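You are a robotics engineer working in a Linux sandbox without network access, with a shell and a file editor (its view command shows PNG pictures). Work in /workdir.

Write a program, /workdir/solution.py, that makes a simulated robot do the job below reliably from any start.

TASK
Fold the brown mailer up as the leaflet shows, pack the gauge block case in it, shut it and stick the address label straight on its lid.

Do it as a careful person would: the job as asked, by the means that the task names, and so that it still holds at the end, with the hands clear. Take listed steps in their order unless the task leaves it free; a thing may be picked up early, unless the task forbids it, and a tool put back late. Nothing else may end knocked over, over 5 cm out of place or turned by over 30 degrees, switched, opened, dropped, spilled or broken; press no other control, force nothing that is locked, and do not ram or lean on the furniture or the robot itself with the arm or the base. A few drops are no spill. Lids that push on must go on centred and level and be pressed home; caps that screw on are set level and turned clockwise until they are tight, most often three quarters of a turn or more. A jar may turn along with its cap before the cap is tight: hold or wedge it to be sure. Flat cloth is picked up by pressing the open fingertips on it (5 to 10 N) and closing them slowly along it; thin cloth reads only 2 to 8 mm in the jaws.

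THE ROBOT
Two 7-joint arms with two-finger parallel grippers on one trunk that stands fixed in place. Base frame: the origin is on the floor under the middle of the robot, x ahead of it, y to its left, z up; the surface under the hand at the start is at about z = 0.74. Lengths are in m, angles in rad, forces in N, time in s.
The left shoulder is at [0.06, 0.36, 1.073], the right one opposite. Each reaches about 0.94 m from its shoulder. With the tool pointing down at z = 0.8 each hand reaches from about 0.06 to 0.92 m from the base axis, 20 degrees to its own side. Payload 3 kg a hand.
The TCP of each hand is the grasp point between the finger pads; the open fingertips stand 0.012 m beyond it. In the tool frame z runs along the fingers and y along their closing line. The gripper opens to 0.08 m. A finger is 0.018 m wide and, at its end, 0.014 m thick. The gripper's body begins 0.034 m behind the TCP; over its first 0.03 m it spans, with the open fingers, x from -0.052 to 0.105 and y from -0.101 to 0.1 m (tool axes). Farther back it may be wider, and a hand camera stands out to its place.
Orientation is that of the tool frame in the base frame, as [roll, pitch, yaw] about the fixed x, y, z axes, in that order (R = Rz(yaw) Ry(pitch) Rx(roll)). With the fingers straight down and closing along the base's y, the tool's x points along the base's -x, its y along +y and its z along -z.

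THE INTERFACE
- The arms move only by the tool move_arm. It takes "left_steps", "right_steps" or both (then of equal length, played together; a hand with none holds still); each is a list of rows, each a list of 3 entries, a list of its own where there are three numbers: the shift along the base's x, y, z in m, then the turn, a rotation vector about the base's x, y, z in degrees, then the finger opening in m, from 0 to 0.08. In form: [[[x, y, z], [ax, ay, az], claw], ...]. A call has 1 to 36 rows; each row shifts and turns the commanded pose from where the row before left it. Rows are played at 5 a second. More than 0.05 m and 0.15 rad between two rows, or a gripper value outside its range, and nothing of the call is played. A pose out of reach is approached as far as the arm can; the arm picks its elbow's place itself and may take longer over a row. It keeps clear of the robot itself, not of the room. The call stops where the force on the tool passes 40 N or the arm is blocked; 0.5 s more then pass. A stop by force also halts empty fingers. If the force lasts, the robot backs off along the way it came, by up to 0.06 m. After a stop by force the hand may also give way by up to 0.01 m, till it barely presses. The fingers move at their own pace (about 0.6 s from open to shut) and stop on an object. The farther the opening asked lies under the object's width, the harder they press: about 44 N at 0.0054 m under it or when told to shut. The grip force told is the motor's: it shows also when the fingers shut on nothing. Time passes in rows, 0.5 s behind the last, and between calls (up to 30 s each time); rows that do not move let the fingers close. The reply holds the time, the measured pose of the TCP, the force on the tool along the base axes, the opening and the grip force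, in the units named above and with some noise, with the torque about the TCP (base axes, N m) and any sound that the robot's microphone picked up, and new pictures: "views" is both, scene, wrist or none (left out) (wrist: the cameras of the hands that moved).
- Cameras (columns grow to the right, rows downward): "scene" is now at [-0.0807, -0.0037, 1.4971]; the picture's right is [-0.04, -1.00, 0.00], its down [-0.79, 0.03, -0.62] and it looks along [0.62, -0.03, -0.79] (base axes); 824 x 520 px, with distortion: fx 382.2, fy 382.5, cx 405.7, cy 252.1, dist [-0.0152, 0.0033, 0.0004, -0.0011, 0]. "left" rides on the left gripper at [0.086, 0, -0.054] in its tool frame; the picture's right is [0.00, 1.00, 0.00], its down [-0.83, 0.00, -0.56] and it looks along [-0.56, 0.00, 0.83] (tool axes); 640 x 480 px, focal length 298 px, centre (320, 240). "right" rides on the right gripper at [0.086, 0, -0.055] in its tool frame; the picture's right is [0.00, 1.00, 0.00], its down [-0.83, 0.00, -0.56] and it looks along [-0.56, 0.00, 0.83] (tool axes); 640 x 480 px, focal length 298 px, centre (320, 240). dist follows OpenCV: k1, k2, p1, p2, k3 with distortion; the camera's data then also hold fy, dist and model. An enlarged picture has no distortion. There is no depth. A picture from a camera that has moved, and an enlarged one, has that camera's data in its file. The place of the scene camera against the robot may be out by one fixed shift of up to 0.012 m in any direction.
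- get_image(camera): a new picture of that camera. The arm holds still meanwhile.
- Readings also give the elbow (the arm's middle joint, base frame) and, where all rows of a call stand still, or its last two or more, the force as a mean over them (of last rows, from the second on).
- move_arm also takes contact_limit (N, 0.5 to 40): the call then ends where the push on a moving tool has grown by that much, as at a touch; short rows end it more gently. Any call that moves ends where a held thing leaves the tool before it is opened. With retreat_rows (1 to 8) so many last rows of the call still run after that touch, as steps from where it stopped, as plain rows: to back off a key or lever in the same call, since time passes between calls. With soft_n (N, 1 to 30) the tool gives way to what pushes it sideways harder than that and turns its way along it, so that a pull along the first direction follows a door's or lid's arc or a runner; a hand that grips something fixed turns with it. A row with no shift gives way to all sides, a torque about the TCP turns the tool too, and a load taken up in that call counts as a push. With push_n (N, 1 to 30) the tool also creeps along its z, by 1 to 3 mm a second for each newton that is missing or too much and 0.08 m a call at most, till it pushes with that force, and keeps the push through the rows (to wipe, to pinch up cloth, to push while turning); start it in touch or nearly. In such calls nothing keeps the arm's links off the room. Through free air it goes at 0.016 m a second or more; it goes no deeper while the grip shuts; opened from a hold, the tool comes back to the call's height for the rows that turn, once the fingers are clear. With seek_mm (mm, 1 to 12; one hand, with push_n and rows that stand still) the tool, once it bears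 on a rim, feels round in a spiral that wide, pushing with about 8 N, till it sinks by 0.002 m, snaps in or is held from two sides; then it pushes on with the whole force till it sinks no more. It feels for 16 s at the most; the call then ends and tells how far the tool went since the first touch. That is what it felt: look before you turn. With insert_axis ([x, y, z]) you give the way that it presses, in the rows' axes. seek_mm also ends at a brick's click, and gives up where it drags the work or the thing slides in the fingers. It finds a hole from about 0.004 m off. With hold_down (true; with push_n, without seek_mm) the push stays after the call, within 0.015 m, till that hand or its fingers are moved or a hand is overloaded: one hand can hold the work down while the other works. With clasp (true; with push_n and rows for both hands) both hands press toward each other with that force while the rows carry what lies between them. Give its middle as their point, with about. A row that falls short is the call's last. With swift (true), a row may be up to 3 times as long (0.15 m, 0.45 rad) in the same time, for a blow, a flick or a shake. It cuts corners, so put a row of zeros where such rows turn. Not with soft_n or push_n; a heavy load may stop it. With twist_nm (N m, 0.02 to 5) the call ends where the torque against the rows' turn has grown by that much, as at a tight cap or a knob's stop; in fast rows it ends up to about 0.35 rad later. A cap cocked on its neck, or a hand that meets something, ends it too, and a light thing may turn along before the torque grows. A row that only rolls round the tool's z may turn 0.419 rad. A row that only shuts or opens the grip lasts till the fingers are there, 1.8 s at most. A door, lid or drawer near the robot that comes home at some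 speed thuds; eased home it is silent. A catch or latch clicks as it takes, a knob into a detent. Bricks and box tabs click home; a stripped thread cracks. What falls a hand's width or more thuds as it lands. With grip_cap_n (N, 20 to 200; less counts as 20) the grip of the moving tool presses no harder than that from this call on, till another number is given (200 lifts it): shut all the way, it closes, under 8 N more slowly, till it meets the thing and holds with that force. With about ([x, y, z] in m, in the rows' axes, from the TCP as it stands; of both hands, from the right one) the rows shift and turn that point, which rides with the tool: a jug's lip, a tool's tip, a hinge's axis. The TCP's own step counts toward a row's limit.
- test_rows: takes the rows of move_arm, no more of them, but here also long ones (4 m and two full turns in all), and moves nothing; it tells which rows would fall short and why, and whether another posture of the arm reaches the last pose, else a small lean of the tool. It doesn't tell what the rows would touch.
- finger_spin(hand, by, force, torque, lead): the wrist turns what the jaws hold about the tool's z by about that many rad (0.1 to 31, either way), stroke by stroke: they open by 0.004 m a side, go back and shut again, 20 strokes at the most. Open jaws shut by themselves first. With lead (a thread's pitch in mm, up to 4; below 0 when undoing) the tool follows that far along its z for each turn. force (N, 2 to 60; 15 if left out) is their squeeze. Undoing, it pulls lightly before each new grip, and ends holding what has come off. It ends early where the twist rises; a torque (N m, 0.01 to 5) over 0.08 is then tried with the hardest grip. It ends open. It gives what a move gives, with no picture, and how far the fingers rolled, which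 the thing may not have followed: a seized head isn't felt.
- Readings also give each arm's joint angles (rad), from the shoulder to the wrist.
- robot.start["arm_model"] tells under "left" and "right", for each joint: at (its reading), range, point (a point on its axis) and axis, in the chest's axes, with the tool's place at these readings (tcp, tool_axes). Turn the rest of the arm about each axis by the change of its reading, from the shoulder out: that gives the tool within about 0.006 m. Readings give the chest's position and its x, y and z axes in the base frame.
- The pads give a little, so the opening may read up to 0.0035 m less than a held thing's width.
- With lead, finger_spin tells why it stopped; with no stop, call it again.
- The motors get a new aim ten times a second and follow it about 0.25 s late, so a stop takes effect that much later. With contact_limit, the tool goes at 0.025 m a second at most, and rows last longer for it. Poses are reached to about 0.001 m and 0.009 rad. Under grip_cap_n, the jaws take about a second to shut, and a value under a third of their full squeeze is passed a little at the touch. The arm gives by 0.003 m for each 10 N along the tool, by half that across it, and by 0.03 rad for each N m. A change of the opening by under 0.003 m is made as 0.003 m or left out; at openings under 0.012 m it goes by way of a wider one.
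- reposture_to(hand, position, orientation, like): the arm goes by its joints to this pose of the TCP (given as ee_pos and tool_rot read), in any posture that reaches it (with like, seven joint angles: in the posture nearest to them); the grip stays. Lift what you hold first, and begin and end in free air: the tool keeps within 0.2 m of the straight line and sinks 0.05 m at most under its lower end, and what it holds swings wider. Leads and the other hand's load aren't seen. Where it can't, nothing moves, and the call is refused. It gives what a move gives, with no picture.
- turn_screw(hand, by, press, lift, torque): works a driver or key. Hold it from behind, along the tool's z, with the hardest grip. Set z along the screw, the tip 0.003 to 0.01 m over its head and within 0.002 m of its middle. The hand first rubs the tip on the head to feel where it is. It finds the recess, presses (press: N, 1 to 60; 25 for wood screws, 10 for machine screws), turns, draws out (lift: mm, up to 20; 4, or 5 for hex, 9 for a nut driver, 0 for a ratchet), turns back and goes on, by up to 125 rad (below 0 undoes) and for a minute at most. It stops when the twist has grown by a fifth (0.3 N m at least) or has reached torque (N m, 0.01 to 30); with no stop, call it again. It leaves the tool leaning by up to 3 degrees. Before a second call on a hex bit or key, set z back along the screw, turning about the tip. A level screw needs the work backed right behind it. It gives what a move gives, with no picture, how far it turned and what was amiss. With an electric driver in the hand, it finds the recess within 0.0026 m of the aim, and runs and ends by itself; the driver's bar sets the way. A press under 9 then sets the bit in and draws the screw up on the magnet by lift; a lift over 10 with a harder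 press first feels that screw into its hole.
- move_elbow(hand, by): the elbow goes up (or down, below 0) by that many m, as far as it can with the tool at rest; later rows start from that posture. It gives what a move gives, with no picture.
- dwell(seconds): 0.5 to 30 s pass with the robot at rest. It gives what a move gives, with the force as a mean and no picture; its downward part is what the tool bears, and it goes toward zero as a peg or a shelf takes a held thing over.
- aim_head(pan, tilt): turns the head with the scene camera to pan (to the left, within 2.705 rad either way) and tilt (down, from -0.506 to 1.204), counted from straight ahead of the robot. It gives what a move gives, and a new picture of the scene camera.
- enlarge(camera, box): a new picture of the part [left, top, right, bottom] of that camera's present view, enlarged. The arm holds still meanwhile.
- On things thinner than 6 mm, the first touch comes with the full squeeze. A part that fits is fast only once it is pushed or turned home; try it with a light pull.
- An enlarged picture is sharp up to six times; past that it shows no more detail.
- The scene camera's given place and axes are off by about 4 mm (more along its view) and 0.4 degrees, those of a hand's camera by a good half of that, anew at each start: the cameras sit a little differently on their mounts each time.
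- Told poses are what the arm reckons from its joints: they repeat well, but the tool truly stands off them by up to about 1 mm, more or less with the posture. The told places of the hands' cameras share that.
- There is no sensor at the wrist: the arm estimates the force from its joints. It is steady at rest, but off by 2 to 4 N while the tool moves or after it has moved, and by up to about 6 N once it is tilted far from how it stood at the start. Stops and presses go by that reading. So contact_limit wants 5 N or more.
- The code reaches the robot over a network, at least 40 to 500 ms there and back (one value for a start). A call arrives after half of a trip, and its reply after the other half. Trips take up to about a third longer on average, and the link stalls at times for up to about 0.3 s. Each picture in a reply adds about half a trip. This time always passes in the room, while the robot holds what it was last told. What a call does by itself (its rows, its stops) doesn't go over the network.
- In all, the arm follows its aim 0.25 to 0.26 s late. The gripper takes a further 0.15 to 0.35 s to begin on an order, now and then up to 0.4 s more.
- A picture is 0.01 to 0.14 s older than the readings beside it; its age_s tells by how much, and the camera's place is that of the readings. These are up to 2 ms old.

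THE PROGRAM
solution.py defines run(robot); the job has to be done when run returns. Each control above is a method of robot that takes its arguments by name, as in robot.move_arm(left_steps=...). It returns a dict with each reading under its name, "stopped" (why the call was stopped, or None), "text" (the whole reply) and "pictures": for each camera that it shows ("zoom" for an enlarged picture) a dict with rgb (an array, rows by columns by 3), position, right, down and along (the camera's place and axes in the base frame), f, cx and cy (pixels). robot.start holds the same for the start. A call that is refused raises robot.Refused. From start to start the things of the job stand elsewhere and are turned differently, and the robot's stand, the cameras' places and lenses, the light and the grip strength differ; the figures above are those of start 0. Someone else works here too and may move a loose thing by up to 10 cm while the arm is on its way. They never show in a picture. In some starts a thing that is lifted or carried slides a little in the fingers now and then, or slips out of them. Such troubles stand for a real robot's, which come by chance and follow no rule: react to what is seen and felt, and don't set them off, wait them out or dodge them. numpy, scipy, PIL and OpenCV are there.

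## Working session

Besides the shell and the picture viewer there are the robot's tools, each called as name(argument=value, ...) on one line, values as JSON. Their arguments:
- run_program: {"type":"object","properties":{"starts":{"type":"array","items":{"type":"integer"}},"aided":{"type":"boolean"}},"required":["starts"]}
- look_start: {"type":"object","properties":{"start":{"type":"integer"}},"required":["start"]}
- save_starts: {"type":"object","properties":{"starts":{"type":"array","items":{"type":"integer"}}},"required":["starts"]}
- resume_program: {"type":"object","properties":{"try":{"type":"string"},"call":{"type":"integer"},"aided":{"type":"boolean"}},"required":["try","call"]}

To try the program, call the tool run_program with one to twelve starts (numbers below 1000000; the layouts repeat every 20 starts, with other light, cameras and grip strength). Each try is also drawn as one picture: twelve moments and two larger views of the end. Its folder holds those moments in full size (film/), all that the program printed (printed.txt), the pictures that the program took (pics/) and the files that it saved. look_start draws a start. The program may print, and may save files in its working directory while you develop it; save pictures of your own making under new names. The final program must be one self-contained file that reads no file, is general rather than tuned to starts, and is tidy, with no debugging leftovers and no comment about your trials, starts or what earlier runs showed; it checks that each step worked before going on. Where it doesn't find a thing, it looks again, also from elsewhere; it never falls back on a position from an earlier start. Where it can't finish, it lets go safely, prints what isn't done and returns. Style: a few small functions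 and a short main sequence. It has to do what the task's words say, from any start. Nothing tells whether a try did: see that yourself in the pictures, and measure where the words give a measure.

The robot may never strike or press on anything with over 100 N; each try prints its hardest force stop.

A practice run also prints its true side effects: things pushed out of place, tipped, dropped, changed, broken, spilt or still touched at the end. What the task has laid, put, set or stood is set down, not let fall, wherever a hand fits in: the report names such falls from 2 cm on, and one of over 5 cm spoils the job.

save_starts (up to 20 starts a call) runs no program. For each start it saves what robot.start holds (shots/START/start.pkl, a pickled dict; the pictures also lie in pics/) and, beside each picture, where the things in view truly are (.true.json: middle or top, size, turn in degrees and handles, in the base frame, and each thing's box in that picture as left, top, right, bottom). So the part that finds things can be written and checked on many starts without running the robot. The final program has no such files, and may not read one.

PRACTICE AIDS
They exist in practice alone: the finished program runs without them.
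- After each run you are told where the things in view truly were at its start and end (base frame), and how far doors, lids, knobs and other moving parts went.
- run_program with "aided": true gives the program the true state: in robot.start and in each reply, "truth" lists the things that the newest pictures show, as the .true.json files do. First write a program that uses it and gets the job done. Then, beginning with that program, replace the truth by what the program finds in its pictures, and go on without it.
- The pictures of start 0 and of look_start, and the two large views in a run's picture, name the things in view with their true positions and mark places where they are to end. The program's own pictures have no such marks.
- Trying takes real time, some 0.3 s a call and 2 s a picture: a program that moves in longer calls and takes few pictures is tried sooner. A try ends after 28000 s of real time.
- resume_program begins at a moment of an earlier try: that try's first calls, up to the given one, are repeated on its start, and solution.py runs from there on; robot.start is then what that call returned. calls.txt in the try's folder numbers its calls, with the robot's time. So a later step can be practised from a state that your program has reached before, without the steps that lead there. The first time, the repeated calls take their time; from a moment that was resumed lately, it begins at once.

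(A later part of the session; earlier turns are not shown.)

View /workdir/dev/m.png

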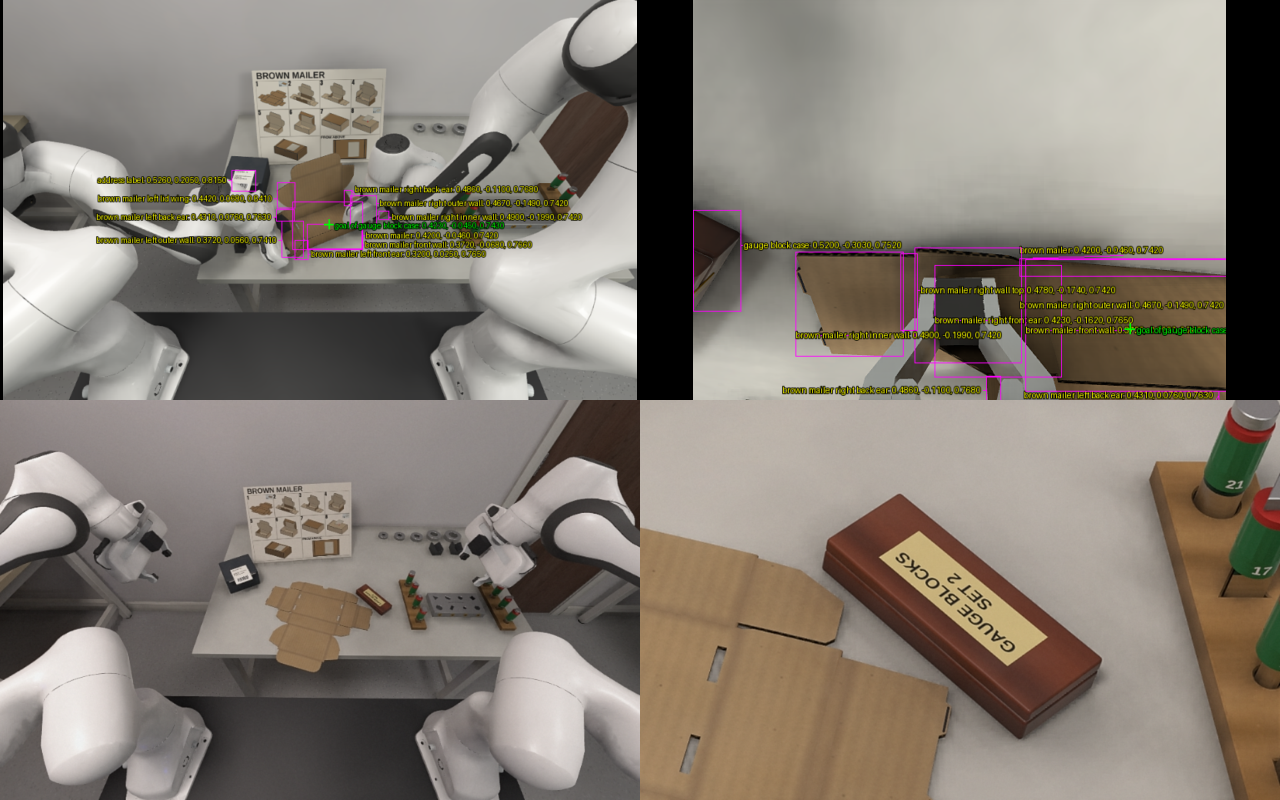

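```bash
cd /workdir && ls && ls src dev && wc -l src/*.py && cat src/00_head.py src/10_model.py
```

```text
__pycache__
dev
pics
runs
shots
solution.py
src
start0
dev:
arm.py
blank.png
blank_raw.png
e1.py
e10.py
e2.py
e3.py
e4.py
e5.py
e6.py
e7.py
e8.py
e9.py
ed.py
ev1.py
f1.out
f1.py
f2.out
fake.out
fake.py
geo.py
hand.py
layouts.py
list.py
list2.py
log.sh
m.png
m0.png
m1.png
map.py
mk.sh
mont.py
old_lib.py
old_steps.py
overlay.py
packopt.py
packopt2.py
rect.py
state.py
tmp.py
v1.py
v2.py
v3.py
vv.py
why.py

src:
00_head.py
10_model.py
20_arms.py
30_eyes.py
35_room.py
40_fold.py
45_job.py
50_steps.py
55_place.py
60_pack.py
  114 src/00_head.py
   77 src/10_model.py
  183 src/20_arms.py
  124 src/30_eyes.py
   70 src/35_room.py
  108 src/40_fold.py
  127 src/45_job.py
  175 src/50_steps.py
  132 src/55_place.py
  109 src/60_pack.py
 1219 total
"""Folds the brown mailer, packs the gauge block case in it, shuts it and labels it.

Lengths are in mm, heights count from the table top and angles are in degrees. Hand paths are
given in the frame of the thing worked on. The mailer's frame sits in the middle of its floor,
with x to its right (side +1) and y toward its lid.
"""
from collections import namedtuple
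from functools import partial
from itertools import product

import cv2
import numpy as np
from scipy import ndimage
from scipy.optimize import least_squares
from scipy.spatial.transform import Rotation

TABLE_TOP = np.array([0, 0, 0.74])
LEFT, RIGHT = -1, 1
HANDS = {LEFT: "left", RIGHT: "right"}
UP = np.array([0.0, 0.0, 1.0])
FINGERTIP, FINGER_WIDTH, FINGER_THICKNESS = 12, 18, 13.8
HOVER = 260


class Trouble(Exception):
    """A step did not go as planned."""


# ---------------------------------------------------------------- geometry

def to_mm(position):
    return (np.array(position) - TABLE_TOP) * 1000


def turn(axis, angle):
    return Rotation.from_euler(axis, angle, degrees=True)


def heading(angle):
    return np.array([np.cos(np.radians(angle)), np.sin(np.radians(angle)), 0 * angle])


def sweep(start, stop, step):
    """Values from start to stop, both included, at most step apart."""
    return np.linspace(start, stop, int(np.ceil(abs(stop - start) / step)) + 1)


def grid(*axes):
    return np.stack(np.meshgrid(*axes, indexing="ij"), -1).reshape(-1, len(axes)).astype(float)


class Pose(namedtuple("Pose", "p R opening", defaults=(None,))):
    """A hand's TCP, orientation and opening (None leaves the opening as it is)."""

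    def moved(self, x=0, y=0, z=0):
        return self._replace(p=self.p + [x, y, z])

    def backed(self, distance):
        return self._replace(p=self.p - self.R.apply([0, 0, distance]))

    def raised(self, height):
        return self.moved(z=max(0, height - self.p[2]))

    def opened(self, opening):
        return self._replace(opening=opening)


def between(start, end, step, swing):
    """Poses after start up to end, at most step mm and swing rad apart."""
    spin = (end.R * start.R.inv()).as_rotvec()
    count = max(np.linalg.norm(end.p - start.p) / step, np.linalg.norm(spin) / swing)
    return [Pose(start.p + share * (end.p - start.p), Rotation.from_rotvec(share * spin) * start.R, end.opening)
            for share in sweep(0, 1, 1 / max(count - 1e-3, 1))[1:]]


class Frame:
    """Where a thing stands on the table; its place is (x, y, yaw)."""

    def __init__(self, x=0.0, y=0.0, yaw=0.0):
        self.place, self.origin, self.yaw, self.R = np.array([x, y, yaw], float), np.array([x, y, 0.0]), yaw, turn("z", yaw)

    def point(self, p):
        return np.asarray(p, float) @ self.R.as_matrix().T + self.origin

    def local(self, p):
        return (np.asarray(p, float) - self.origin) @ self.R.as_matrix()

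    def pose(self, pose):
        return Pose(self.point(pose.p), self.R * pose.R, pose.opening)


def tool(camera, toward=0, lean=0):
    """Fingers down, the hand's camera out along one heading, the hand leaning toward another."""
    return Rotation.from_rotvec(np.radians(lean) * heading(toward + 90)) * turn("z", camera) * turn("x", 180)


def mirror(side, angle):
    """A heading given for the right side, as it is on this side."""
    return angle if side == RIGHT else 180 - angle


def tip_at(point, R, opening=0, offset=(0, 0)):
    """The pose with the fingertips' middle, or a spot offset from it in tool axes, at this point."""
    return Pose(np.array(point, float) - R.apply([*offset, FINGERTIP]), R, opening)


def against(point, normal, R, opening=0, finger=0, depth=0):
    """The pose in which the fingertips (or finger -1 or 1 alone) lie against a surface at this point."""
    m = R.inv().apply(normal)
    half = FINGER_THICKNESS / 2 if finger else FINGER_THICKNESS + opening / 2
    gap = FINGER_WIDTH / 2 * abs(m[0]) + half * abs(m[1]) + max(0, depth * m[2])
    return tip_at(point + gap * normal, R, opening, (0, finger * (opening + FINGER_THICKNESS) / 2))


# ---------------------------------------------------------------- shapes

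CARD = 2.8
Panel = namedtuple("Panel", "parent hinge axis outline")


def both_sides(half):
    return half + [(-x, y) for x, y in half[::-1]]


def both_ends(half):
    return half + [(x, -y) for x, y in half[::-1]]


def mailer_panels():
    """The blank's panels, each hinged on an earlier one; a fold of 0 is flat, 90 is square."""
    panels = {
        "floor": Panel(None, (0, 0), (1, 0), both_sides([(87, -52.5), (87, 52.5)])),
        "front": Panel("floor", (0, -52.5), (-1, 0), both_sides([(12, -101.6), (86, -101.6), (86, -52.5)])),
        "back": Panel("floor", (0, 52.5), (1, 0), both_sides([(86, 52.5), (86, 102.4)])),
        "lid": Panel("back", (0, 101.3), (1, 0), both_sides([(78, 101.3), (78, 204.7)])),
        "tuck": Panel("lid", (0, 203.3), (1, 0), both_sides(
            [(73, 203.3), (73, 226), (70.2, 236.6), (62.4, 244.6), (51.5, 247.4)])),
    }
    ear = [(85, 55.6), (130, 55.6), (134.3, 59.6), (134.3, 84), (109, 98.8), (85, 100.2)]
    for side, name in HANDS.items():
        for part, parent, hinge, outline in (
                ("back ear", "back", 85, ear),
                ("front ear", "front", 85, [(x, -y) for x, y in ear]),
                ("wall", "floor", 88, both_ends([(88, 54.3), (138.7, 54.3)])),
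                ("rim", f"{name} wall", 137.3, both_ends([(137.3, 50.5), (144, 50.5)])),
                ("liner", f"{name} rim", 144, both_ends([(144, 50.3), (192.4, 47.2)])),
                ("wing", "lid", 77, [(77, 104.7), (84, 106), (91, 110), (98, 116), (105, 124.5), (111.5, 135),
                                     (118, 148), (118, 183.8), (77, 197.8)])):
            panels[f"{name} {part}"] = Panel(parent, (side * hinge, 0), (0, -side), [(side * x, y) for x, y in outline])
    return panels


PANELS = mailer_panels()


def slab(outline, bottom, top):
    """Corners of a flat piece: [corner, face, xyz]."""
    return np.array([[(x, y, bottom), (x, y, top)] for x, y in outline], float)


def block(length, width, bottom, top):
    return slab(both_sides([(length / 2, -width / 2), (length / 2, width / 2)]), bottom, top)


def mailer_shape(folds):
    """The mailer's slabs, with its creases folded by these angles."""
    placed = {None: (np.eye(3), np.zeros(3))}
    for name, panel in PANELS.items():
        bend = Rotation.from_rotvec(np.radians(folds.get(name, 0)) * np.array([*panel.axis, 0])).as_matrix()
        hinge = np.array([*panel.hinge, CARD / 2])
        matrix, shift = placed[panel.parent]
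        placed[name] = matrix @ bend, matrix @ (hinge - bend @ hinge) + shift
    return {name: slab(panel.outline, 0, CARD) @ placed[name][0].T + placed[name][1] for name, panel in PANELS.items()}


CASE = block(135, 52, 0, 24)
FEEDER_TOP = 75
FEEDER = block(120, 118, 0, FEEDER_TOP) + [0, 43, 0]
LABEL = block(60, 80, FEEDER_TOP, FEEDER_TOP + 0.3)


def hand_hulls(opening):
    """Convex parts of a gripper with its camera and wrist, in the tool frame."""
    reach = opening / 2
    fingers = [np.r_[grid([-9, 9], [s * reach, s * (reach + 14)], [12]),
                     grid([-10, 10], [s * (reach + 10), s * (reach + 26)], [-34])] for s in HANDS]
    body = np.r_[grid([-15, 15], [-92, 92], [-34]), grid([-24, 24], [-101, 101], [-48, -100])]
    camera = np.array([(x, y, z) for x, z in ((76, -62), (94, -49), (112, -73), (94, -86), (30, -100)) for y in (-20, 20)])
    return fingers + [body, camera, grid([-52, 30], [-18, 18], [-45, -90]), grid([-45, 45], [-45, 45], [-105, -260])]
```

```bash
cd /workdir && cat src/20_arms.py src/30_eyes.py
```

```text
# ---------------------------------------------------------------- moving

class Link:
    """The robot, its latest readings and its two hands."""

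    def __init__(self, robot):
        self.robot, self.state, self.clicks = robot, robot.start, 0
        self.hands = {side: Hand(self, side) for side in HANDS}

    def call(self, control, **arguments):
        try:
            self.state = {**self.state, **getattr(self.robot, control)(**arguments)}
        except self.robot.Refused as refusal:
            raise Trouble(f"{control} was refused: {refusal}") from None
        self.clicks += sum(line.count("click") for line in self.state["text"].splitlines() if "heard" in line)
        return self.state

    def wait(self, seconds):
        self.call("dwell", seconds=seconds)

    def play(self, paths, step=40, **options):
        """Moves the hands together through their poses, by at most step mm a row."""
        rows = {hand: hand.rows(poses, step) for hand, poses in paths.items()}
        length = max(map(len, rows.values()))
        for hand, own in rows.items():
            own += [[[0, 0, 0], [0, 0, 0], own[-1][2]]] * (length - len(own))
        try:
            for first in range(0, length, 36):
                reply = self.call("move_arm", **{f"{hand.name}_steps": own[first:first + 36] for hand, own in rows.items()},
                                  **options)
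                hitch = [line for line in reply["text"].splitlines() if any(w in line for w in ("reach", "meet", "short"))]
                if reply["stopped"] or hitch:
                    raise Trouble(reply["stopped"] or hitch[0])
        except Trouble:
            self.wait(1)
            for hand in self.hands.values():
                hand.aim = hand.measured().opened(hand.aim.opening)
            raise


class Hand:
    """One arm. Its poses are given in the frame that it was last prepared for."""

    def __init__(self, link, side):
        self.link, self.side, self.name = link, side, HANDS[side]
        self.model = link.robot.start["arm_model"][self.name]
        self.frame, self.aim = Frame(), self.measured()

    def reading(self, name):
        return np.array(self.link.state[f"{self.name}_{name}"])

    def measured(self):
        return Pose(to_mm(self.reading("ee_pos")), Rotation.from_euler("xyz", self.reading("tool_rot")),
                    1000 * float(self.reading("gripper_width")))

    def force(self):
        return self.frame.R.inv().apply(self.reading("contact_force"))

    @property
    def here(self):
        return Pose(self.frame.local(self.aim.p), self.frame.R.inv() * self.aim.R)

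    def rows(self, poses, step):
        rows = []
        for target in poses:
            for pose in between(self.aim, self.frame.pose(target), step, 0.12):
                opening = float(min(self.aim.opening if pose.opening is None else pose.opening, 80))
                rows.append([((pose.p - self.aim.p) / 1000).tolist(),
                             (pose.R * self.aim.R.inv()).as_rotvec(degrees=True).tolist(), opening / 1000])
                self.aim = pose.opened(opening)
        return rows

    def go(self, *poses, step=40, **options):
        self.link.play({self: poses}, step, **options)

    def jaws(self, opening, rows=2, **options):
        self.go(*[self.here.opened(opening)] * rows, **options)

    def chain(self, angles):
        """For each set of joint angles: TCP and elbow (m, base frame), tool axes and Jacobian."""
        matrix, shift = np.tile(np.eye(3), (len(angles), 1, 1)), np.tile(self.link.state["chest position"], (len(angles), 1))
        joints, axes = [], []
        for angle, point, axis in zip((angles - self.model["at"]).T, self.model["point"], self.model["axis"]):
            joints.append(matrix @ point + shift)
            axes.append(matrix @ axis)
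            cross, angle = np.cross(np.eye(3), axis), angle[:, None, None]
            matrix = matrix @ (np.eye(3) + np.sin(angle) * cross + (1 - np.cos(angle)) * (cross @ cross))
            shift = joints[-1] - matrix @ point
        tcp, joints, axes = matrix @ self.model["tcp"] + shift, np.stack(joints, 1), np.stack(axes, 1)
        jacobian = np.concatenate([np.cross(axes, tcp[:, None] - joints), axes], 2).transpose(0, 2, 1)
        return tcp, joints[:, 3], matrix @ np.transpose(self.model["tool_axes"]), jacobian

    def steer(self, angles, turns, origins, pose, damping=1e-5):
        """One step toward the pose in each frame, as the arm would take it, and how easy it is there (1 is ample)."""
        tcp, elbow, axes, jacobian = self.chain(angles)
        shift, wanted = (turns @ pose.p + origins) / 1000 + TABLE_TOP - tcp, turns @ pose.R.as_matrix()
        miss = np.c_[shift, np.cross(axes, wanted, axis=1).sum(2) / 2]
        inverse = np.linalg.inv(jacobian @ jacobian.transpose(0, 2, 1) + damping * np.eye(6))
        change = (jacobian.transpose(0, 2, 1) @ (inverse @ miss[..., None]))[..., 0]
        low, high = np.transpose(self.model["range"])
        ease = np.min([np.minimum(angles - low, high - angles).min(1) / 0.3, np.trace(inverse, axis1=1, axis2=2) ** -0.5 / 0.06,
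                       (-self.side * elbow[:, 1] - 0.2) / 0.15, (elbow[:, 2] - 1.0) / 0.1, (3.0 - angles[:, 3]) / 0.3,
                       2 - np.linalg.norm(shift, axis=1) / 0.01 - np.linalg.norm(wanted - axes, axis=(1, 2)) / 0.08], axis=0)
        return angles + change / np.maximum(1, np.abs(change).max(1, keepdims=True) / 0.3), ease

    def postures(self, places, path, fineness=2):
        """For the path at each place: the joint angles from which it is followed most easily, and that ease."""
        seeds = np.array([[-0.2 - 1.2 * out, 0.3 + 1.2 * out, 0.4 + 1.2 * out, 2.4, wrist, 1, spin]
                          for out in sweep(0, 1, 0.125) for spin in (-2.8, -1.5, 0, 1.4)
                          for wrist in (-1.5 * out, -2.6, 2.5)[:3 if len(places) == 1 else 1]])
        spots, angles = np.repeat(places, len(seeds), 0), np.tile(seeds, (len(places), 1))
        frames = Rotation.from_rotvec(np.outer(np.radians(spots[:, 2]), UP)).as_matrix(), spots * [1, 1, 0]
        for damping in [1e-3] * 15 + [1e-5] * 5:
            angles, ease = self.steer(angles, *frames, path[0], damping)
        first = angles
        for start, end in zip(path, path[1:]):
            for pose in between(start, end, 50 / fineness, 0.2 / fineness):
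                angles, now = self.steer(self.steer(angles, *frames, pose)[0], *frames, pose)
                ease = np.minimum(ease, now)
        merit = np.minimum(ease, 1.2) - 0.01 * np.abs(first - self.reading("joint angles")).sum(1)
        best = merit.reshape(len(places), -1).argmax(1) + len(seeds) * np.arange(len(places))
        return first[best], ease[best]

    def prepare(self, frame, path, out=0):
        """Brings the hand high over the path's start (and out to its side), ready to follow the path."""
        self.rise()
        self.frame = frame
        hover = path[0].raised(HOVER).moved(x=self.side * out)
        angles, _ = self.postures([frame.place], [hover, path[0].raised(HOVER), *path])
        self.jaws(path[0].opening, 1)
        goal = frame.pose(hover)
        self.link.call("reposture_to", hand=self.name, position=(goal.p / 1000 + TABLE_TOP).tolist(),
                       orientation=goal.R.as_euler("xyz").tolist(), like=angles[0].tolist())
        self.aim = self.measured().opened(path[0].opening)

    def rise(self):
        if self.aim.p[2] < HOVER - 5:
            self.go(self.here.raised(HOVER), step=30)

    def descend(self, pose):
        self.go(pose.raised(self.here.p[2]), pose)

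    def reach(self, pose):
        """Comes down and then in along the fingers."""
        self.descend(pose.backed(60))
        self.go(pose, step=15)

    def press(self, pose, force, drag=(0, 0)):
        """Holds down what the fingertips just touch in this pose, pulling it sideways with drag (N)."""
        self.descend(pose.moved(z=4))
        self.go(pose.moved(z=2), step=1)
        free = self.force()
        self.go(pose.moved(z=-3), step=1)
        for _ in range(4):
            excess = self.force() - free - [-drag[0], -drag[1], force]
            if abs(excess[2]) < 2:
                return
            self.go(self.here.moved(*np.clip(0.28 * excess, -4, 4)), step=1)
        if excess[2] < -force / 2:
            raise Trouble("there is nothing under the fingers")

    def feel_table(self, pose):
        """By how much the table lies above the fingertips in this pose; -2 beyond its edge."""
        self.descend(pose.moved(z=5))
        self.go(pose.moved(z=3), step=1)
        free = self.force()
        self.go(pose.moved(z=-3), step=0.7)
        return self.measured().p[2] - pose.p[2] if (self.force() - free)[2] > 3 else -2

    def pinch(self, pose, sink):
        """Takes an upright piece of card and leans on it a little."""
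        self.reach(pose)
        self.jaws(0)
        if not 0.5 < self.measured().opening < 8:
            raise Trouble("the card is not between the fingers")
        self.go(self.here.moved(z=-sink), step=1)

    def let_go(self, sink):
        self.go(self.here.moved(z=sink))
        self.jaws(30)
        self.go(self.here.backed(60), step=15)


# ---------------------------------------------------------------- seeing

def sample(image, pixels, outside=0.0):
    """The image's values at these places, interpolated."""
    flat = (pixels.reshape(-1, 2) - 0.5).astype(np.float32)
    rows = np.resize(flat, (-(-len(flat) // 1000), 1000, 2))
    values = cv2.remap(image, rows, None, cv2.INTER_LINEAR, borderValue=outside)
    return values.reshape(-1)[:len(flat)].reshape(pixels.shape[:-1])


def ramp(value, low, high):
    return np.clip((value - low) / (high - low), 0, 1)


class View:
    """A picture, the camera that took it and what its colours look like."""

    def __init__(self, camera, picture, errors):
        self.camera, self.picture, self.errors = camera, picture, errors
        self.eye = to_mm(picture["position"])
        self.axes = np.array([picture["right"], picture["down"], picture["along"]])
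        colour = np.log(cv2.GaussianBlur(picture["rgb"].astype(np.float32), (0, 0), 0.8) + 8)
        grey = (np.ptp(colour, axis=2) < 0.25) & (colour[..., 1] > np.percentile(colour[..., 1], 30))
        red, green, blue = np.moveaxis(colour - np.median(colour[grey], axis=0), 2, 0)
        self.light, self.warm = green, red - blue
        self.card = ramp(self.warm, 0.2, 0.35) * ramp(red - green, 0.5, 0.4)
        self.maroon = ramp(red - green, 0.35, 0.5) * ramp(green - blue, -0.05, 0.05)
        self.yellow = ramp(green - blue, 0.1, 0.2) * ramp(green, -0.3, -0.1)
        self.dark, self.white = ramp(green, -0.5, -0.8), ramp(green, -0.4, -0.1) * ramp(self.warm, 0.25, 0.15)
        self.pale = blue - 0.5 * red
        self.hidden = np.zeros(green.shape, np.float32)

    def project(self, points, error=None):
        """Pixels of these points; error is the camera's shift and turn on its mount."""
        error = self.errors[self.camera] if error is None else error
        axes = Rotation.from_rotvec(np.radians(error[3:])).as_matrix() @ self.axes
        rays = (points - self.eye) @ axes.T - error[:3]
        flat = rays[..., :2] / np.maximum(rays[..., 2:], 5)
        k1, k2 = self.picture.get("dist", (0, 0))[:2]
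        radius = np.minimum((flat ** 2).sum(-1, keepdims=True), 4)
        return flat * (1 + k1 * radius + k2 * radius ** 2) * self.picture["f"] + [self.picture["cx"], self.picture["cy"]]

    def cover(self, outlines):
        """Mask of the convex hulls of these sets of pixels."""
        mask = np.zeros(self.hidden.shape, np.float32)
        for pixels in outlines:
            corners = np.round((np.clip(pixels.reshape(-1, 2), -1e5, 1e5) - 0.5) * 8).astype(np.int32)
            cv2.fillConvexPoly(mask, cv2.convexHull(corners), 1.0, shift=3)
        return mask

    def contour(self, slabs):
        """Places on the silhouette of projected slabs: corner, next corner, face, pixel, outward normal."""
        corners = np.concatenate(slabs)
        starts = np.cumsum([0] + [len(s) for s in slabs])
        follower = np.concatenate([np.roll(np.arange(a, b), -1) for a, b in zip(starts, starts[1:])])
        edges = np.stack([corners[follower] - corners] * 2, 2)
        counts = np.minimum(np.linalg.norm(edges[:, 0, 0], axis=1) / 5, 40).astype(int)
        index = np.repeat(np.arange(len(corners)), counts)
        share = np.concatenate([(np.arange(n) + 1) / (n + 1) for n in counts])
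        pixels = corners[index][:, :, None] + share[:, None, None, None] * edges[index]
        normals = edges[index][..., ::-1] * [[1, -1], [-1, 1]]
        normals /= np.linalg.norm(normals, axis=-1, keepdims=True) + 1e-9
        outermost = ((pixels - pixels[:, ::-1]) * normals).sum(-1) >= 0
        bare = sample(self.cover(slabs), pixels + 2.5 * normals, 1.0) < 0.2
        at, face, side = np.nonzero(outermost & bare & (sample(self.hidden, pixels, 1.0) == 0))
        return index[at], follower[index[at]], face, pixels[at, face, side], normals[at, face, side]

    def edge_offsets(self, pixels, normals, reach, contrast):
        """How far out along each normal the contrast rises most; nan where there is no edge."""
        steps = np.arange(-reach - 1, reach + 1.1, 0.5)
        profile = sample(contrast, pixels[:, None] + steps[:, None] * normals[:, None], np.nan)
        rise = np.nan_to_num(profile[:, 4:] - profile[:, :-4])
        steps = steps[2:-2]
        best = np.argmax((rise * np.exp(-0.7 * (steps / reach) ** 2))[:, 1:-1], axis=1) + 1
        before, peak, after = (rise[np.arange(len(best)), best + k] for k in (-1, 0, 1))
        between = np.clip(0.25 * (after - before) / np.maximum(2 * peak - before - after, 1e-6), -0.5, 0.5)
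        return np.where(peak > 0.06, steps[best] + between, np.nan)


def match(views, predict, guess, spread, reaches=(8, 4, 2.5), contrast=lambda view: view.pale):
    """Adjusts guess until the silhouettes predict(guess), one per view, lie on the edges seen.

    Returns the result and the share of the silhouette that then lies on an edge.
    """
    values = guess = np.array(guess, float)
    for reach in reaches:
        seen = []
        for view, slabs in zip(views, predict(values)):
            first, second, face, pixels, normals = view.contour(slabs)
            offsets = view.edge_offsets(pixels, normals, reach, contrast(view))
            seen.append((first, second, face, pixels + offsets[:, None] * normals))

        def distances(values):
            parts = []
            for slabs, (first, second, face, pixels) in zip(predict(values), seen):
                corners = np.concatenate(slabs)
                edge, away = corners[second, face] - corners[first, face], pixels - corners[first, face]
                parts.append((edge[:, 0] * away[:, 1] - edge[:, 1] * away[:, 0]) / np.linalg.norm(edge, axis=1))
            return np.concatenate(parts)

        def misfit(step):
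            off = np.nan_to_num(distances(guess + step * spread)) / (reach / 4)
            return np.r_[0.5 * np.sign(off) * np.sqrt(np.log1p(off ** 2)), step]

        values = guess + least_squares(misfit, (values - guess) / spread, method="lm", diff_step=1e-4,
                                       xtol=1e-4, ftol=1e-4).x * spread
    close = np.abs(distances(values)) < 1.5
    return values, close.sum() / (len(close) + 10)


def search(views, marks, places, yaws):
    """The place and yaw at which the marks, (colour, points of the thing), best meet their colours."""
    best = (-1, None)
    for yaw in yaws:
        score = 0
        for colour, points in marks:
            spots = turn("z", yaw).apply(points) + np.c_[places, np.zeros(len(places))][:, None]
            for view in views:
                score += sample(getattr(view, colour), view.project(spots)).mean(1) / len(marks) / len(views)
        if score.max() > best[0]:
            best = score.max(), np.r_[places[score.argmax()], yaw]
    return best[1], best[0]
```

```bash
cd /workdir && cat src/35_room.py src/40_fold.py src/45_job.py
```

```text
class Room:
    """The table's front edge and how high things stand on it."""

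    CELL, CORNER, SIZE = 5, np.array([0, -750]), (200, 280)

    def __init__(self, scene, known):
        """The heights leave out the known slabs."""
        self.edge, self.slant = self.front_edge(scene)
        things = (scene.light < -0.85) | (scene.card + scene.maroon > 0.6)
        things &= cv2.dilate(scene.cover(map(scene.project, known)), np.ones((9, 9))) == 0
        things = cv2.morphologyEx(np.float32(things), cv2.MORPH_OPEN, np.ones((2, 2)))
        things = cv2.morphologyEx(things, cv2.MORPH_CLOSE, np.ones((int(scene.picture["f"] / 9),) * 2))
        cells = grid(*map(np.arange, self.SIZE)) * self.CELL + self.CORNER
        standing, heights = self.behind_edge(cells) > 25, np.zeros(len(cells))
        for z in range(0, 260, 10):
            standing &= sample(things, scene.project(np.c_[cells, np.full(len(cells), z)])) > 0.5
            heights += 10 * standing
        self.heights = heights.reshape(self.SIZE)

    @staticmethod
    def front_edge(scene):
        """The farthest straight line at which the light steps up: its x at y = 0, and its change with y."""
        xs, ys, slants = np.arange(150.0, 520, 2), sweep(-500, 200, 8), sweep(-0.15, 0.15, 0.01)
        spots = grid(xs, slants, ys)
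        light = sample(scene.light, scene.project(np.c_[spots[:, 0] + spots[:, 1] * spots[:, 2], spots[:, 2], 0 * spots[:, 0]]))
        light = light.reshape(len(xs), len(slants), len(ys))
        rise = np.percentile(light[4:] - light[:-4], 40, axis=2)
        lines = np.flatnonzero(rise.max(1) > 0.06)
        if not len(lines):
            raise Trouble("the table's edge is not to be seen")
        rise[:max(lines[-1] - 5, 0)] = 0
        row, column = np.unravel_index(rise.argmax(), rise.shape)
        return xs[row + 2], slants[column]

    def behind_edge(self, points):
        return points[..., 0] - self.edge - self.slant * points[..., 1]

    def clearance(self, slabs):
        """A function telling how far points, placed by rows of (x, y, yaw), stay from the things and these slabs."""
        heights = np.float32(self.heights)
        for points in slabs:
            points = points.reshape(-1, 3)
            corners = np.int32(np.round((points[:, 1::-1] - self.CORNER[::-1]) / self.CELL))
            heights = np.maximum(heights, cv2.fillConvexPoly(0 * heights, cv2.convexHull(corners), points[:, 2].max()))
        levels = np.array([cv2.distanceTransform(np.uint8(heights <= z), cv2.DIST_L2, 3).clip(0, 20) -
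                           cv2.distanceTransform(np.uint8(heights > z), cv2.DIST_L2, 3) for z in range(0, 280, 10)])

        def measure(points, places):
            places = np.array(places, float)[..., None, :]
            spots = (points[:, 0] + 1j * points[:, 1]) * np.exp(1j * np.radians(places[..., 2]))
            row, column = (np.int32(np.round((part + places[..., k] - self.CORNER[k]) / self.CELL)).clip(0, self.SIZE[k] - 1)
                           for k, part in enumerate((spots.real, spots.imag)))
            return self.CELL * levels[np.int32((points[:, 2] - 5) // 10).clip(0, len(levels) - 1), row, column].min(-1)

        return measure


def underside(parts):
    """A thinned-out cloud of the lowest points of these convex parts."""
    parts = [part.reshape(-1, 3) for part in parts]
    points = np.concatenate([(share * part[:, None] + (1 - share) * part).reshape(-1, 3)
                             for part in parts for share in (0, 0.17, 0.33, 0.5)])
    points = points[np.argsort(points[:, 2])]
    return points[np.unique(np.round(points[:, :2] / 14), axis=0, return_index=True)[1]]


def hand_parts(poses):
    return [pose.R.apply(hull) + pose.p for pose in poses for hull in hand_hulls(pose.opening or 0)]


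# ---------------------------------------------------------------- hand poses on the mailer

def holding(x, y, R, opening, z=CARD):
    """The lowest edge of the fingertips on this spot."""
    return tip_at((x, y, z), R, opening, (-FINGER_WIDTH / 2 * np.sign(np.round(R.as_matrix()[2, 0], 2)), 0))


def on_flap(side):
    return holding(side * 160, 0, tool(mirror(side, 0), mirror(side, 0), 27), 60)


def arc(hinge, radius, angle):
    """Distance from the mailer's middle and height of a spot on a panel hinged to the floor."""
    return hinge + radius * np.cos(np.radians(angle)), CARD / 2 + radius * np.sin(np.radians(angle))


def at_front(distance, z, x):
    """The shut fingers' face toward the front wall."""
    return tip_at((x, -distance, z), tool(180), 0, (0, FINGER_THICKNESS))


def at_side(side, distance, z):
    """The inner of the open fingers with its face toward a side wall."""
    return tip_at((side * distance, -24, z), tool(270), 48, (0, side * (FINGER_THICKNESS + 24)))


def on_front(side, angle):
    """The open fingers astride the front wall, the hand leaning out to its side."""
    stand = turn("x", 90 - angle)
    return Pose(stand.apply([side * 52, 0, 36]) + [0, -52.5, CARD / 2], stand * tool(mirror(side, 0), mirror(side, 0), 28), 30)


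def under_lid(angle):
    """The fingers' sides under the far edge of the lid, which rises with the back wall."""
    y, z = arc(52.5, 194.5, angle)
    pose = tip_at((10, y + 1, z), tool(90, 90, np.interp(angle, [30, 90], [0, 35])), 60, (-9.5, 0))
    return pose.backed(-np.interp(angle, [12, 20, 60, 98], [30, 30, 22, 18]))


def behind_back(angle, radius):
    y, z = arc(52.5, radius, angle)
    normal = turn("x", angle).apply(-UP)
    spot = np.array([np.interp(radius, [40, 170], [-15, 10]), y, z]) + CARD / 2 * normal
    return against(spot, normal, tool(90, 90, 35), 60).moved(z=-np.interp(angle, [110, 130, 156], [0, 1, 5]))


def outside_flap(side, hinge, end, angle, radius, z):
    """A spot on the outer face of an ear or wing that swings in from the front (end -1) or back, and its normal."""
    cos, sin = heading(angle)[:2]
    normal = np.array([side * sin, end * cos, 0])
    return np.array([side * (hinge[0] + radius * cos), end * (hinge[1] - radius * sin), z]) + CARD / 2 * normal, normal


def at_ear(side, end, angle):
    """A finger on the outer face of an ear of the front (end -1) or back wall."""
    if end < 0:
        return against(*outside_flap(side, (85, 52.5), end, angle, 37, 20), tool(mirror(side, 285)), 0, 0, 0)
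    camera = mirror(side, np.interp(angle, [-30, 0, 45, 90, 130], [355, 330, 300, 285, 270]))
    return against(*outside_flap(side, (85, 52.5), end, angle, 34, 26), tool(camera, camera, 28), 80, side, 10)


def over_liner(side, angle):
    """The inner finger on the liner of an upright side wall, which has rolled in by this angle."""
    cos, sin = heading(angle)[:2]
    normal, rim = np.array([side * cos, 0, sin]), heading(min(angle, 90))
    radius = np.interp(angle, [15, 30, 60, 90, 115], [35, 34, 31, 35, 36])
    spot = np.array([side * (88 - 6.7 * rim[1] - radius * sin), -24, 50.7 + 6.7 * rim[0] + radius * cos])
    return against(spot + CARD / 2 * normal, normal, tool(270), 48, side)


def astride_side(side, z, opening, twist=0):
    return Pose(np.array([side * 85.3, -24, z]), tool(270 - side * twist), opening)


def at_wing(side, angle):
    camera = mirror(side, np.interp(angle, [30, 150], [360, 335]))
    return against(*outside_flap(side, (77, 53.5), 1, angle, 33, 116), tool(camera, camera, 35), 0, 0, 12)


def on_tuck(side, y):
    return Pose(np.array([side * 10, y, 174.0]), tool(mirror(side, 0), mirror(side, 0), 28), 35)


def outside_lid(lid, radius, tuck=None):
    """A spot on the outer face of the lid, or of its tuck flap, and its normal."""
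    spot, swing = np.array([0, 52.5, 50.2]), turn("x", lid)
    if tuck is not None:
        spot, swing = spot + swing.apply([0, 0, 101.7]), turn("x", lid + tuck)
    return spot + swing.apply([0, CARD / 2, radius]), swing.apply([0, 1, 0])


def over_tuck(angle):
    """The fingertips pressing on the tuck flap's edge, so that it keels over."""
    spot, normal = outside_lid(4 * min(angle / 20, 1), 43.5, angle)
    pose = tip_at(spot - CARD / 2 * normal + [10, 0, 0], tool(270, 270, np.interp(angle, [50, 128], [0, 42])))
    return pose.backed(np.interp(angle, [0, 70], [0.5, 1.4]) - np.interp(angle, [0, 15, 50, 90], [4, 6, 4, 1.5]))


def behind_lid(angle, gap=0):
    spot, normal = outside_lid(angle, np.interp(angle, [0, 40], [60, 50]))
    return tip_at(spot + gap * normal, tool(90, 90, np.interp(angle, [0, 45], [36, 14])), 50, (-9, 0))


def before_tuck(lid, angle, gap=0):
    spot, normal = outside_lid(lid, 34, angle)
    return tip_at(spot + gap * normal, tool(270, 270, 28), 40, (np.interp(lid + angle, [108, 128], [9, -9]), 0))


# ---------------------------------------------------------------- keeping track of things

ANYWHERE = grid(sweep(220, 900, 12), sweep(-500, 450, 12))
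Thing = namedtuple("Thing", "name slabs marks contrast")
GAUGE_CASE = Thing("gauge block case", [CASE], [
    ("maroon", grid([-58, -46, 46, 58], [-17, 0, 17], [24])),
    ("yellow", grid([-26, -13, 0, 13, 26], [-9, 9], [24]))], lambda view: view.pale)
WAITING_LABEL = Thing("address label", [LABEL], [
    ("white", grid([-25, 25], [-33, -16, 0, 16, 33], [FEEDER_TOP])),
    ("dark", np.r_[grid([-48, -38, 38, 48], [0, 20, 40], [FEEDER_TOP]), grid([-40, 0, 40], [48, 68, 88], [FEEDER_TOP])])],
    lambda view: -view.light)


def placed(views, slabs, place):
    return [[view.project(Frame(*place).point(s)) for s in slabs] for view in views]


def find(thing, views, places=ANYWHERE, yaws=np.arange(-180, 180, 7.5), slack=1):
    """Where the thing stands; its colours are sought in the first view, its edges in all."""
    place, _ = search(views[:1], thing.marks, places, yaws)
    place, score = search(views[:1], thing.marks, place[:2] + grid(*[sweep(-15, 15, 3)] * 2), place[2] + sweep(-8, 8, 2))
    place, share = match(views, partial(placed, views, thing.slabs), place, [10, 10, 8], (8 * slack, 6, 3), thing.contrast)
    if score < 0.7 or share < 0.4 / slack:
        raise Trouble(f"the {thing.name} is not to be seen")
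    return Frame(*place)


class Job:
    """What is known of the table, the mailer, the case and the label."""

    def __init__(self, robot):
        self.link = Link(robot)
        self.hands = self.link.hands
        self.errors = {camera: np.zeros(6) for camera in ("scene", *HANDS.values())}
        self.folds = dict.fromkeys(PANELS, 0.0)
        self.box = self.case = self.label = self.room = self.scene = None

    def shape(self):
        return mailer_shape(self.folds)

    def mailer(self):
        slabs = list(self.shape().values())
        spots = [(0.6 * s[:, 1] + 0.4 * s[:, 1].mean(0))[::max(1, len(s) // 4)] for s in slabs]
        return Thing("mailer", slabs, [("card", np.concatenate(spots))], lambda view: view.pale)

    def prepare(self, paths, out=0):
        make_room(self, list(paths.items()))
        for hand, path in paths.items():
            hand.prepare(self.box, path, out)

    def view(self, camera):
        view = View(camera, self.link.call("get_image", camera=camera)["pictures"][camera], self.errors)
        for hand in self.hands.values():
            if hand.name == camera:
                view.hidden = cv2.dilate(view.cover(map(view.project, hand_parts([hand.measured()])[:2])), np.ones((15, 15)))
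        return view

    def zoom(self, centre, radius):
        """The scene camera's enlarged picture of a ball round this centre."""
        size = np.array(self.scene.light.shape[::-1])
        half = size / size[1] * min(self.scene.picture["f"] * radius / np.linalg.norm(centre - self.scene.eye), size[1] / 2)
        middle = np.clip(self.scene.project(centre), half, size - half)
        reply = self.link.call("enlarge", camera="scene", box=np.r_[middle - half, middle + half].astype(int).tolist())
        return View("scene", reply["pictures"]["zoom"], self.errors)

    def stand_back(self, middle, spread=200):
        """Both hands go up and to their sides, their cameras looking at this place."""
        self.link.play({hand: [hand.here.raised(HOVER)] for hand in self.hands.values()}, 30)
        for side, hand in self.hands.items():
            place = [max(middle[0], 400), middle[1] - side * spread, 300]
            hand.prepare(Frame(), [Pose(np.array(place), tool(-90 * side, -90 * side, 20), 80)])

    def views(self):
        self.stand_back(self.box.point([0, 30, 0]))
        return [self.zoom(self.box.point([0, 40, 50]), 220), *map(self.view, HANDS.values())]

    def survey(self):
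        """Finds everything, and measures on the flat blank how the cameras truly sit."""
        self.stand_back([400, 0], 400)
        self.link.call("aim_head", pan=0, tilt=0.88)
        self.scene = self.view("scene")
        self.box = find(self.mailer(), [self.scene])
        middle = self.box.point([0, 50, 0])
        views = [self.zoom(middle, 220)]
        for side, hand in self.hands.items():
            parked = hand.here
            for camera in (180, -90 * side, -10 * side):
                hand.prepare(Frame(), [Pose(middle + 90 * heading(camera) + 320 * UP, tool(camera), 80)])
                views.append(self.view(hand.name))
            hand.prepare(Frame(), [parked.opened(80)])
        self.calibrate(views)
        self.case, self.label = self.locate(GAUGE_CASE), self.locate(WAITING_LABEL)
        self.room = Room(self.scene, [*map(self.box.point, self.mailer().slabs), *self.loose()])

    def calibrate(self, views):
        slabs, cameras = self.mailer().slabs, list(self.errors)

        def predict(values):
            errors = dict(zip(cameras, values[3:].reshape(-1, 6)))
            return [[view.project(Frame(*values[:3]).point(s), errors[view.camera]) for s in slabs] for view in views]

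        guess = np.r_[self.box.place, np.zeros(18)]
        spread = np.r_[20, 20, 5, np.repeat([8, 0.4, 2, 0.25, 2, 0.25], 3)]
        values, share = match(views, predict, guess, spread, (24, 12, 6, 3))
        if share < 0.7:
            raise Trouble("the pictures of the blank do not agree")
        self.box = Frame(*values[:3])
        self.errors.update(zip(cameras, values[3:].reshape(-1, 6)))

    def locate(self, thing):
        """Finds a small thing in the scene camera's whole view, then in an enlarged one."""
        self.scene = self.view("scene")
        rough, _ = search([self.scene], thing.marks, ANYWHERE, np.arange(-180, 180, 10))
        close = self.zoom(np.r_[rough[:2], thing.slabs[0][0, 1, 2]], 100)
        return find(thing, [close], rough[:2] + grid(*[sweep(-24, 24, 6)] * 2), rough[2] + sweep(-20, 20, 5))

    def loose(self):
        return [self.case.point(CASE), self.label.point(FEEDER), self.label.point(LABEL * [1.4, 1.3, 1])]

    def expect(self, folds):
        self.folds.update(folds)
        self.look(list(folds))

    def look(self, changed=()):
        views = self.views()
```

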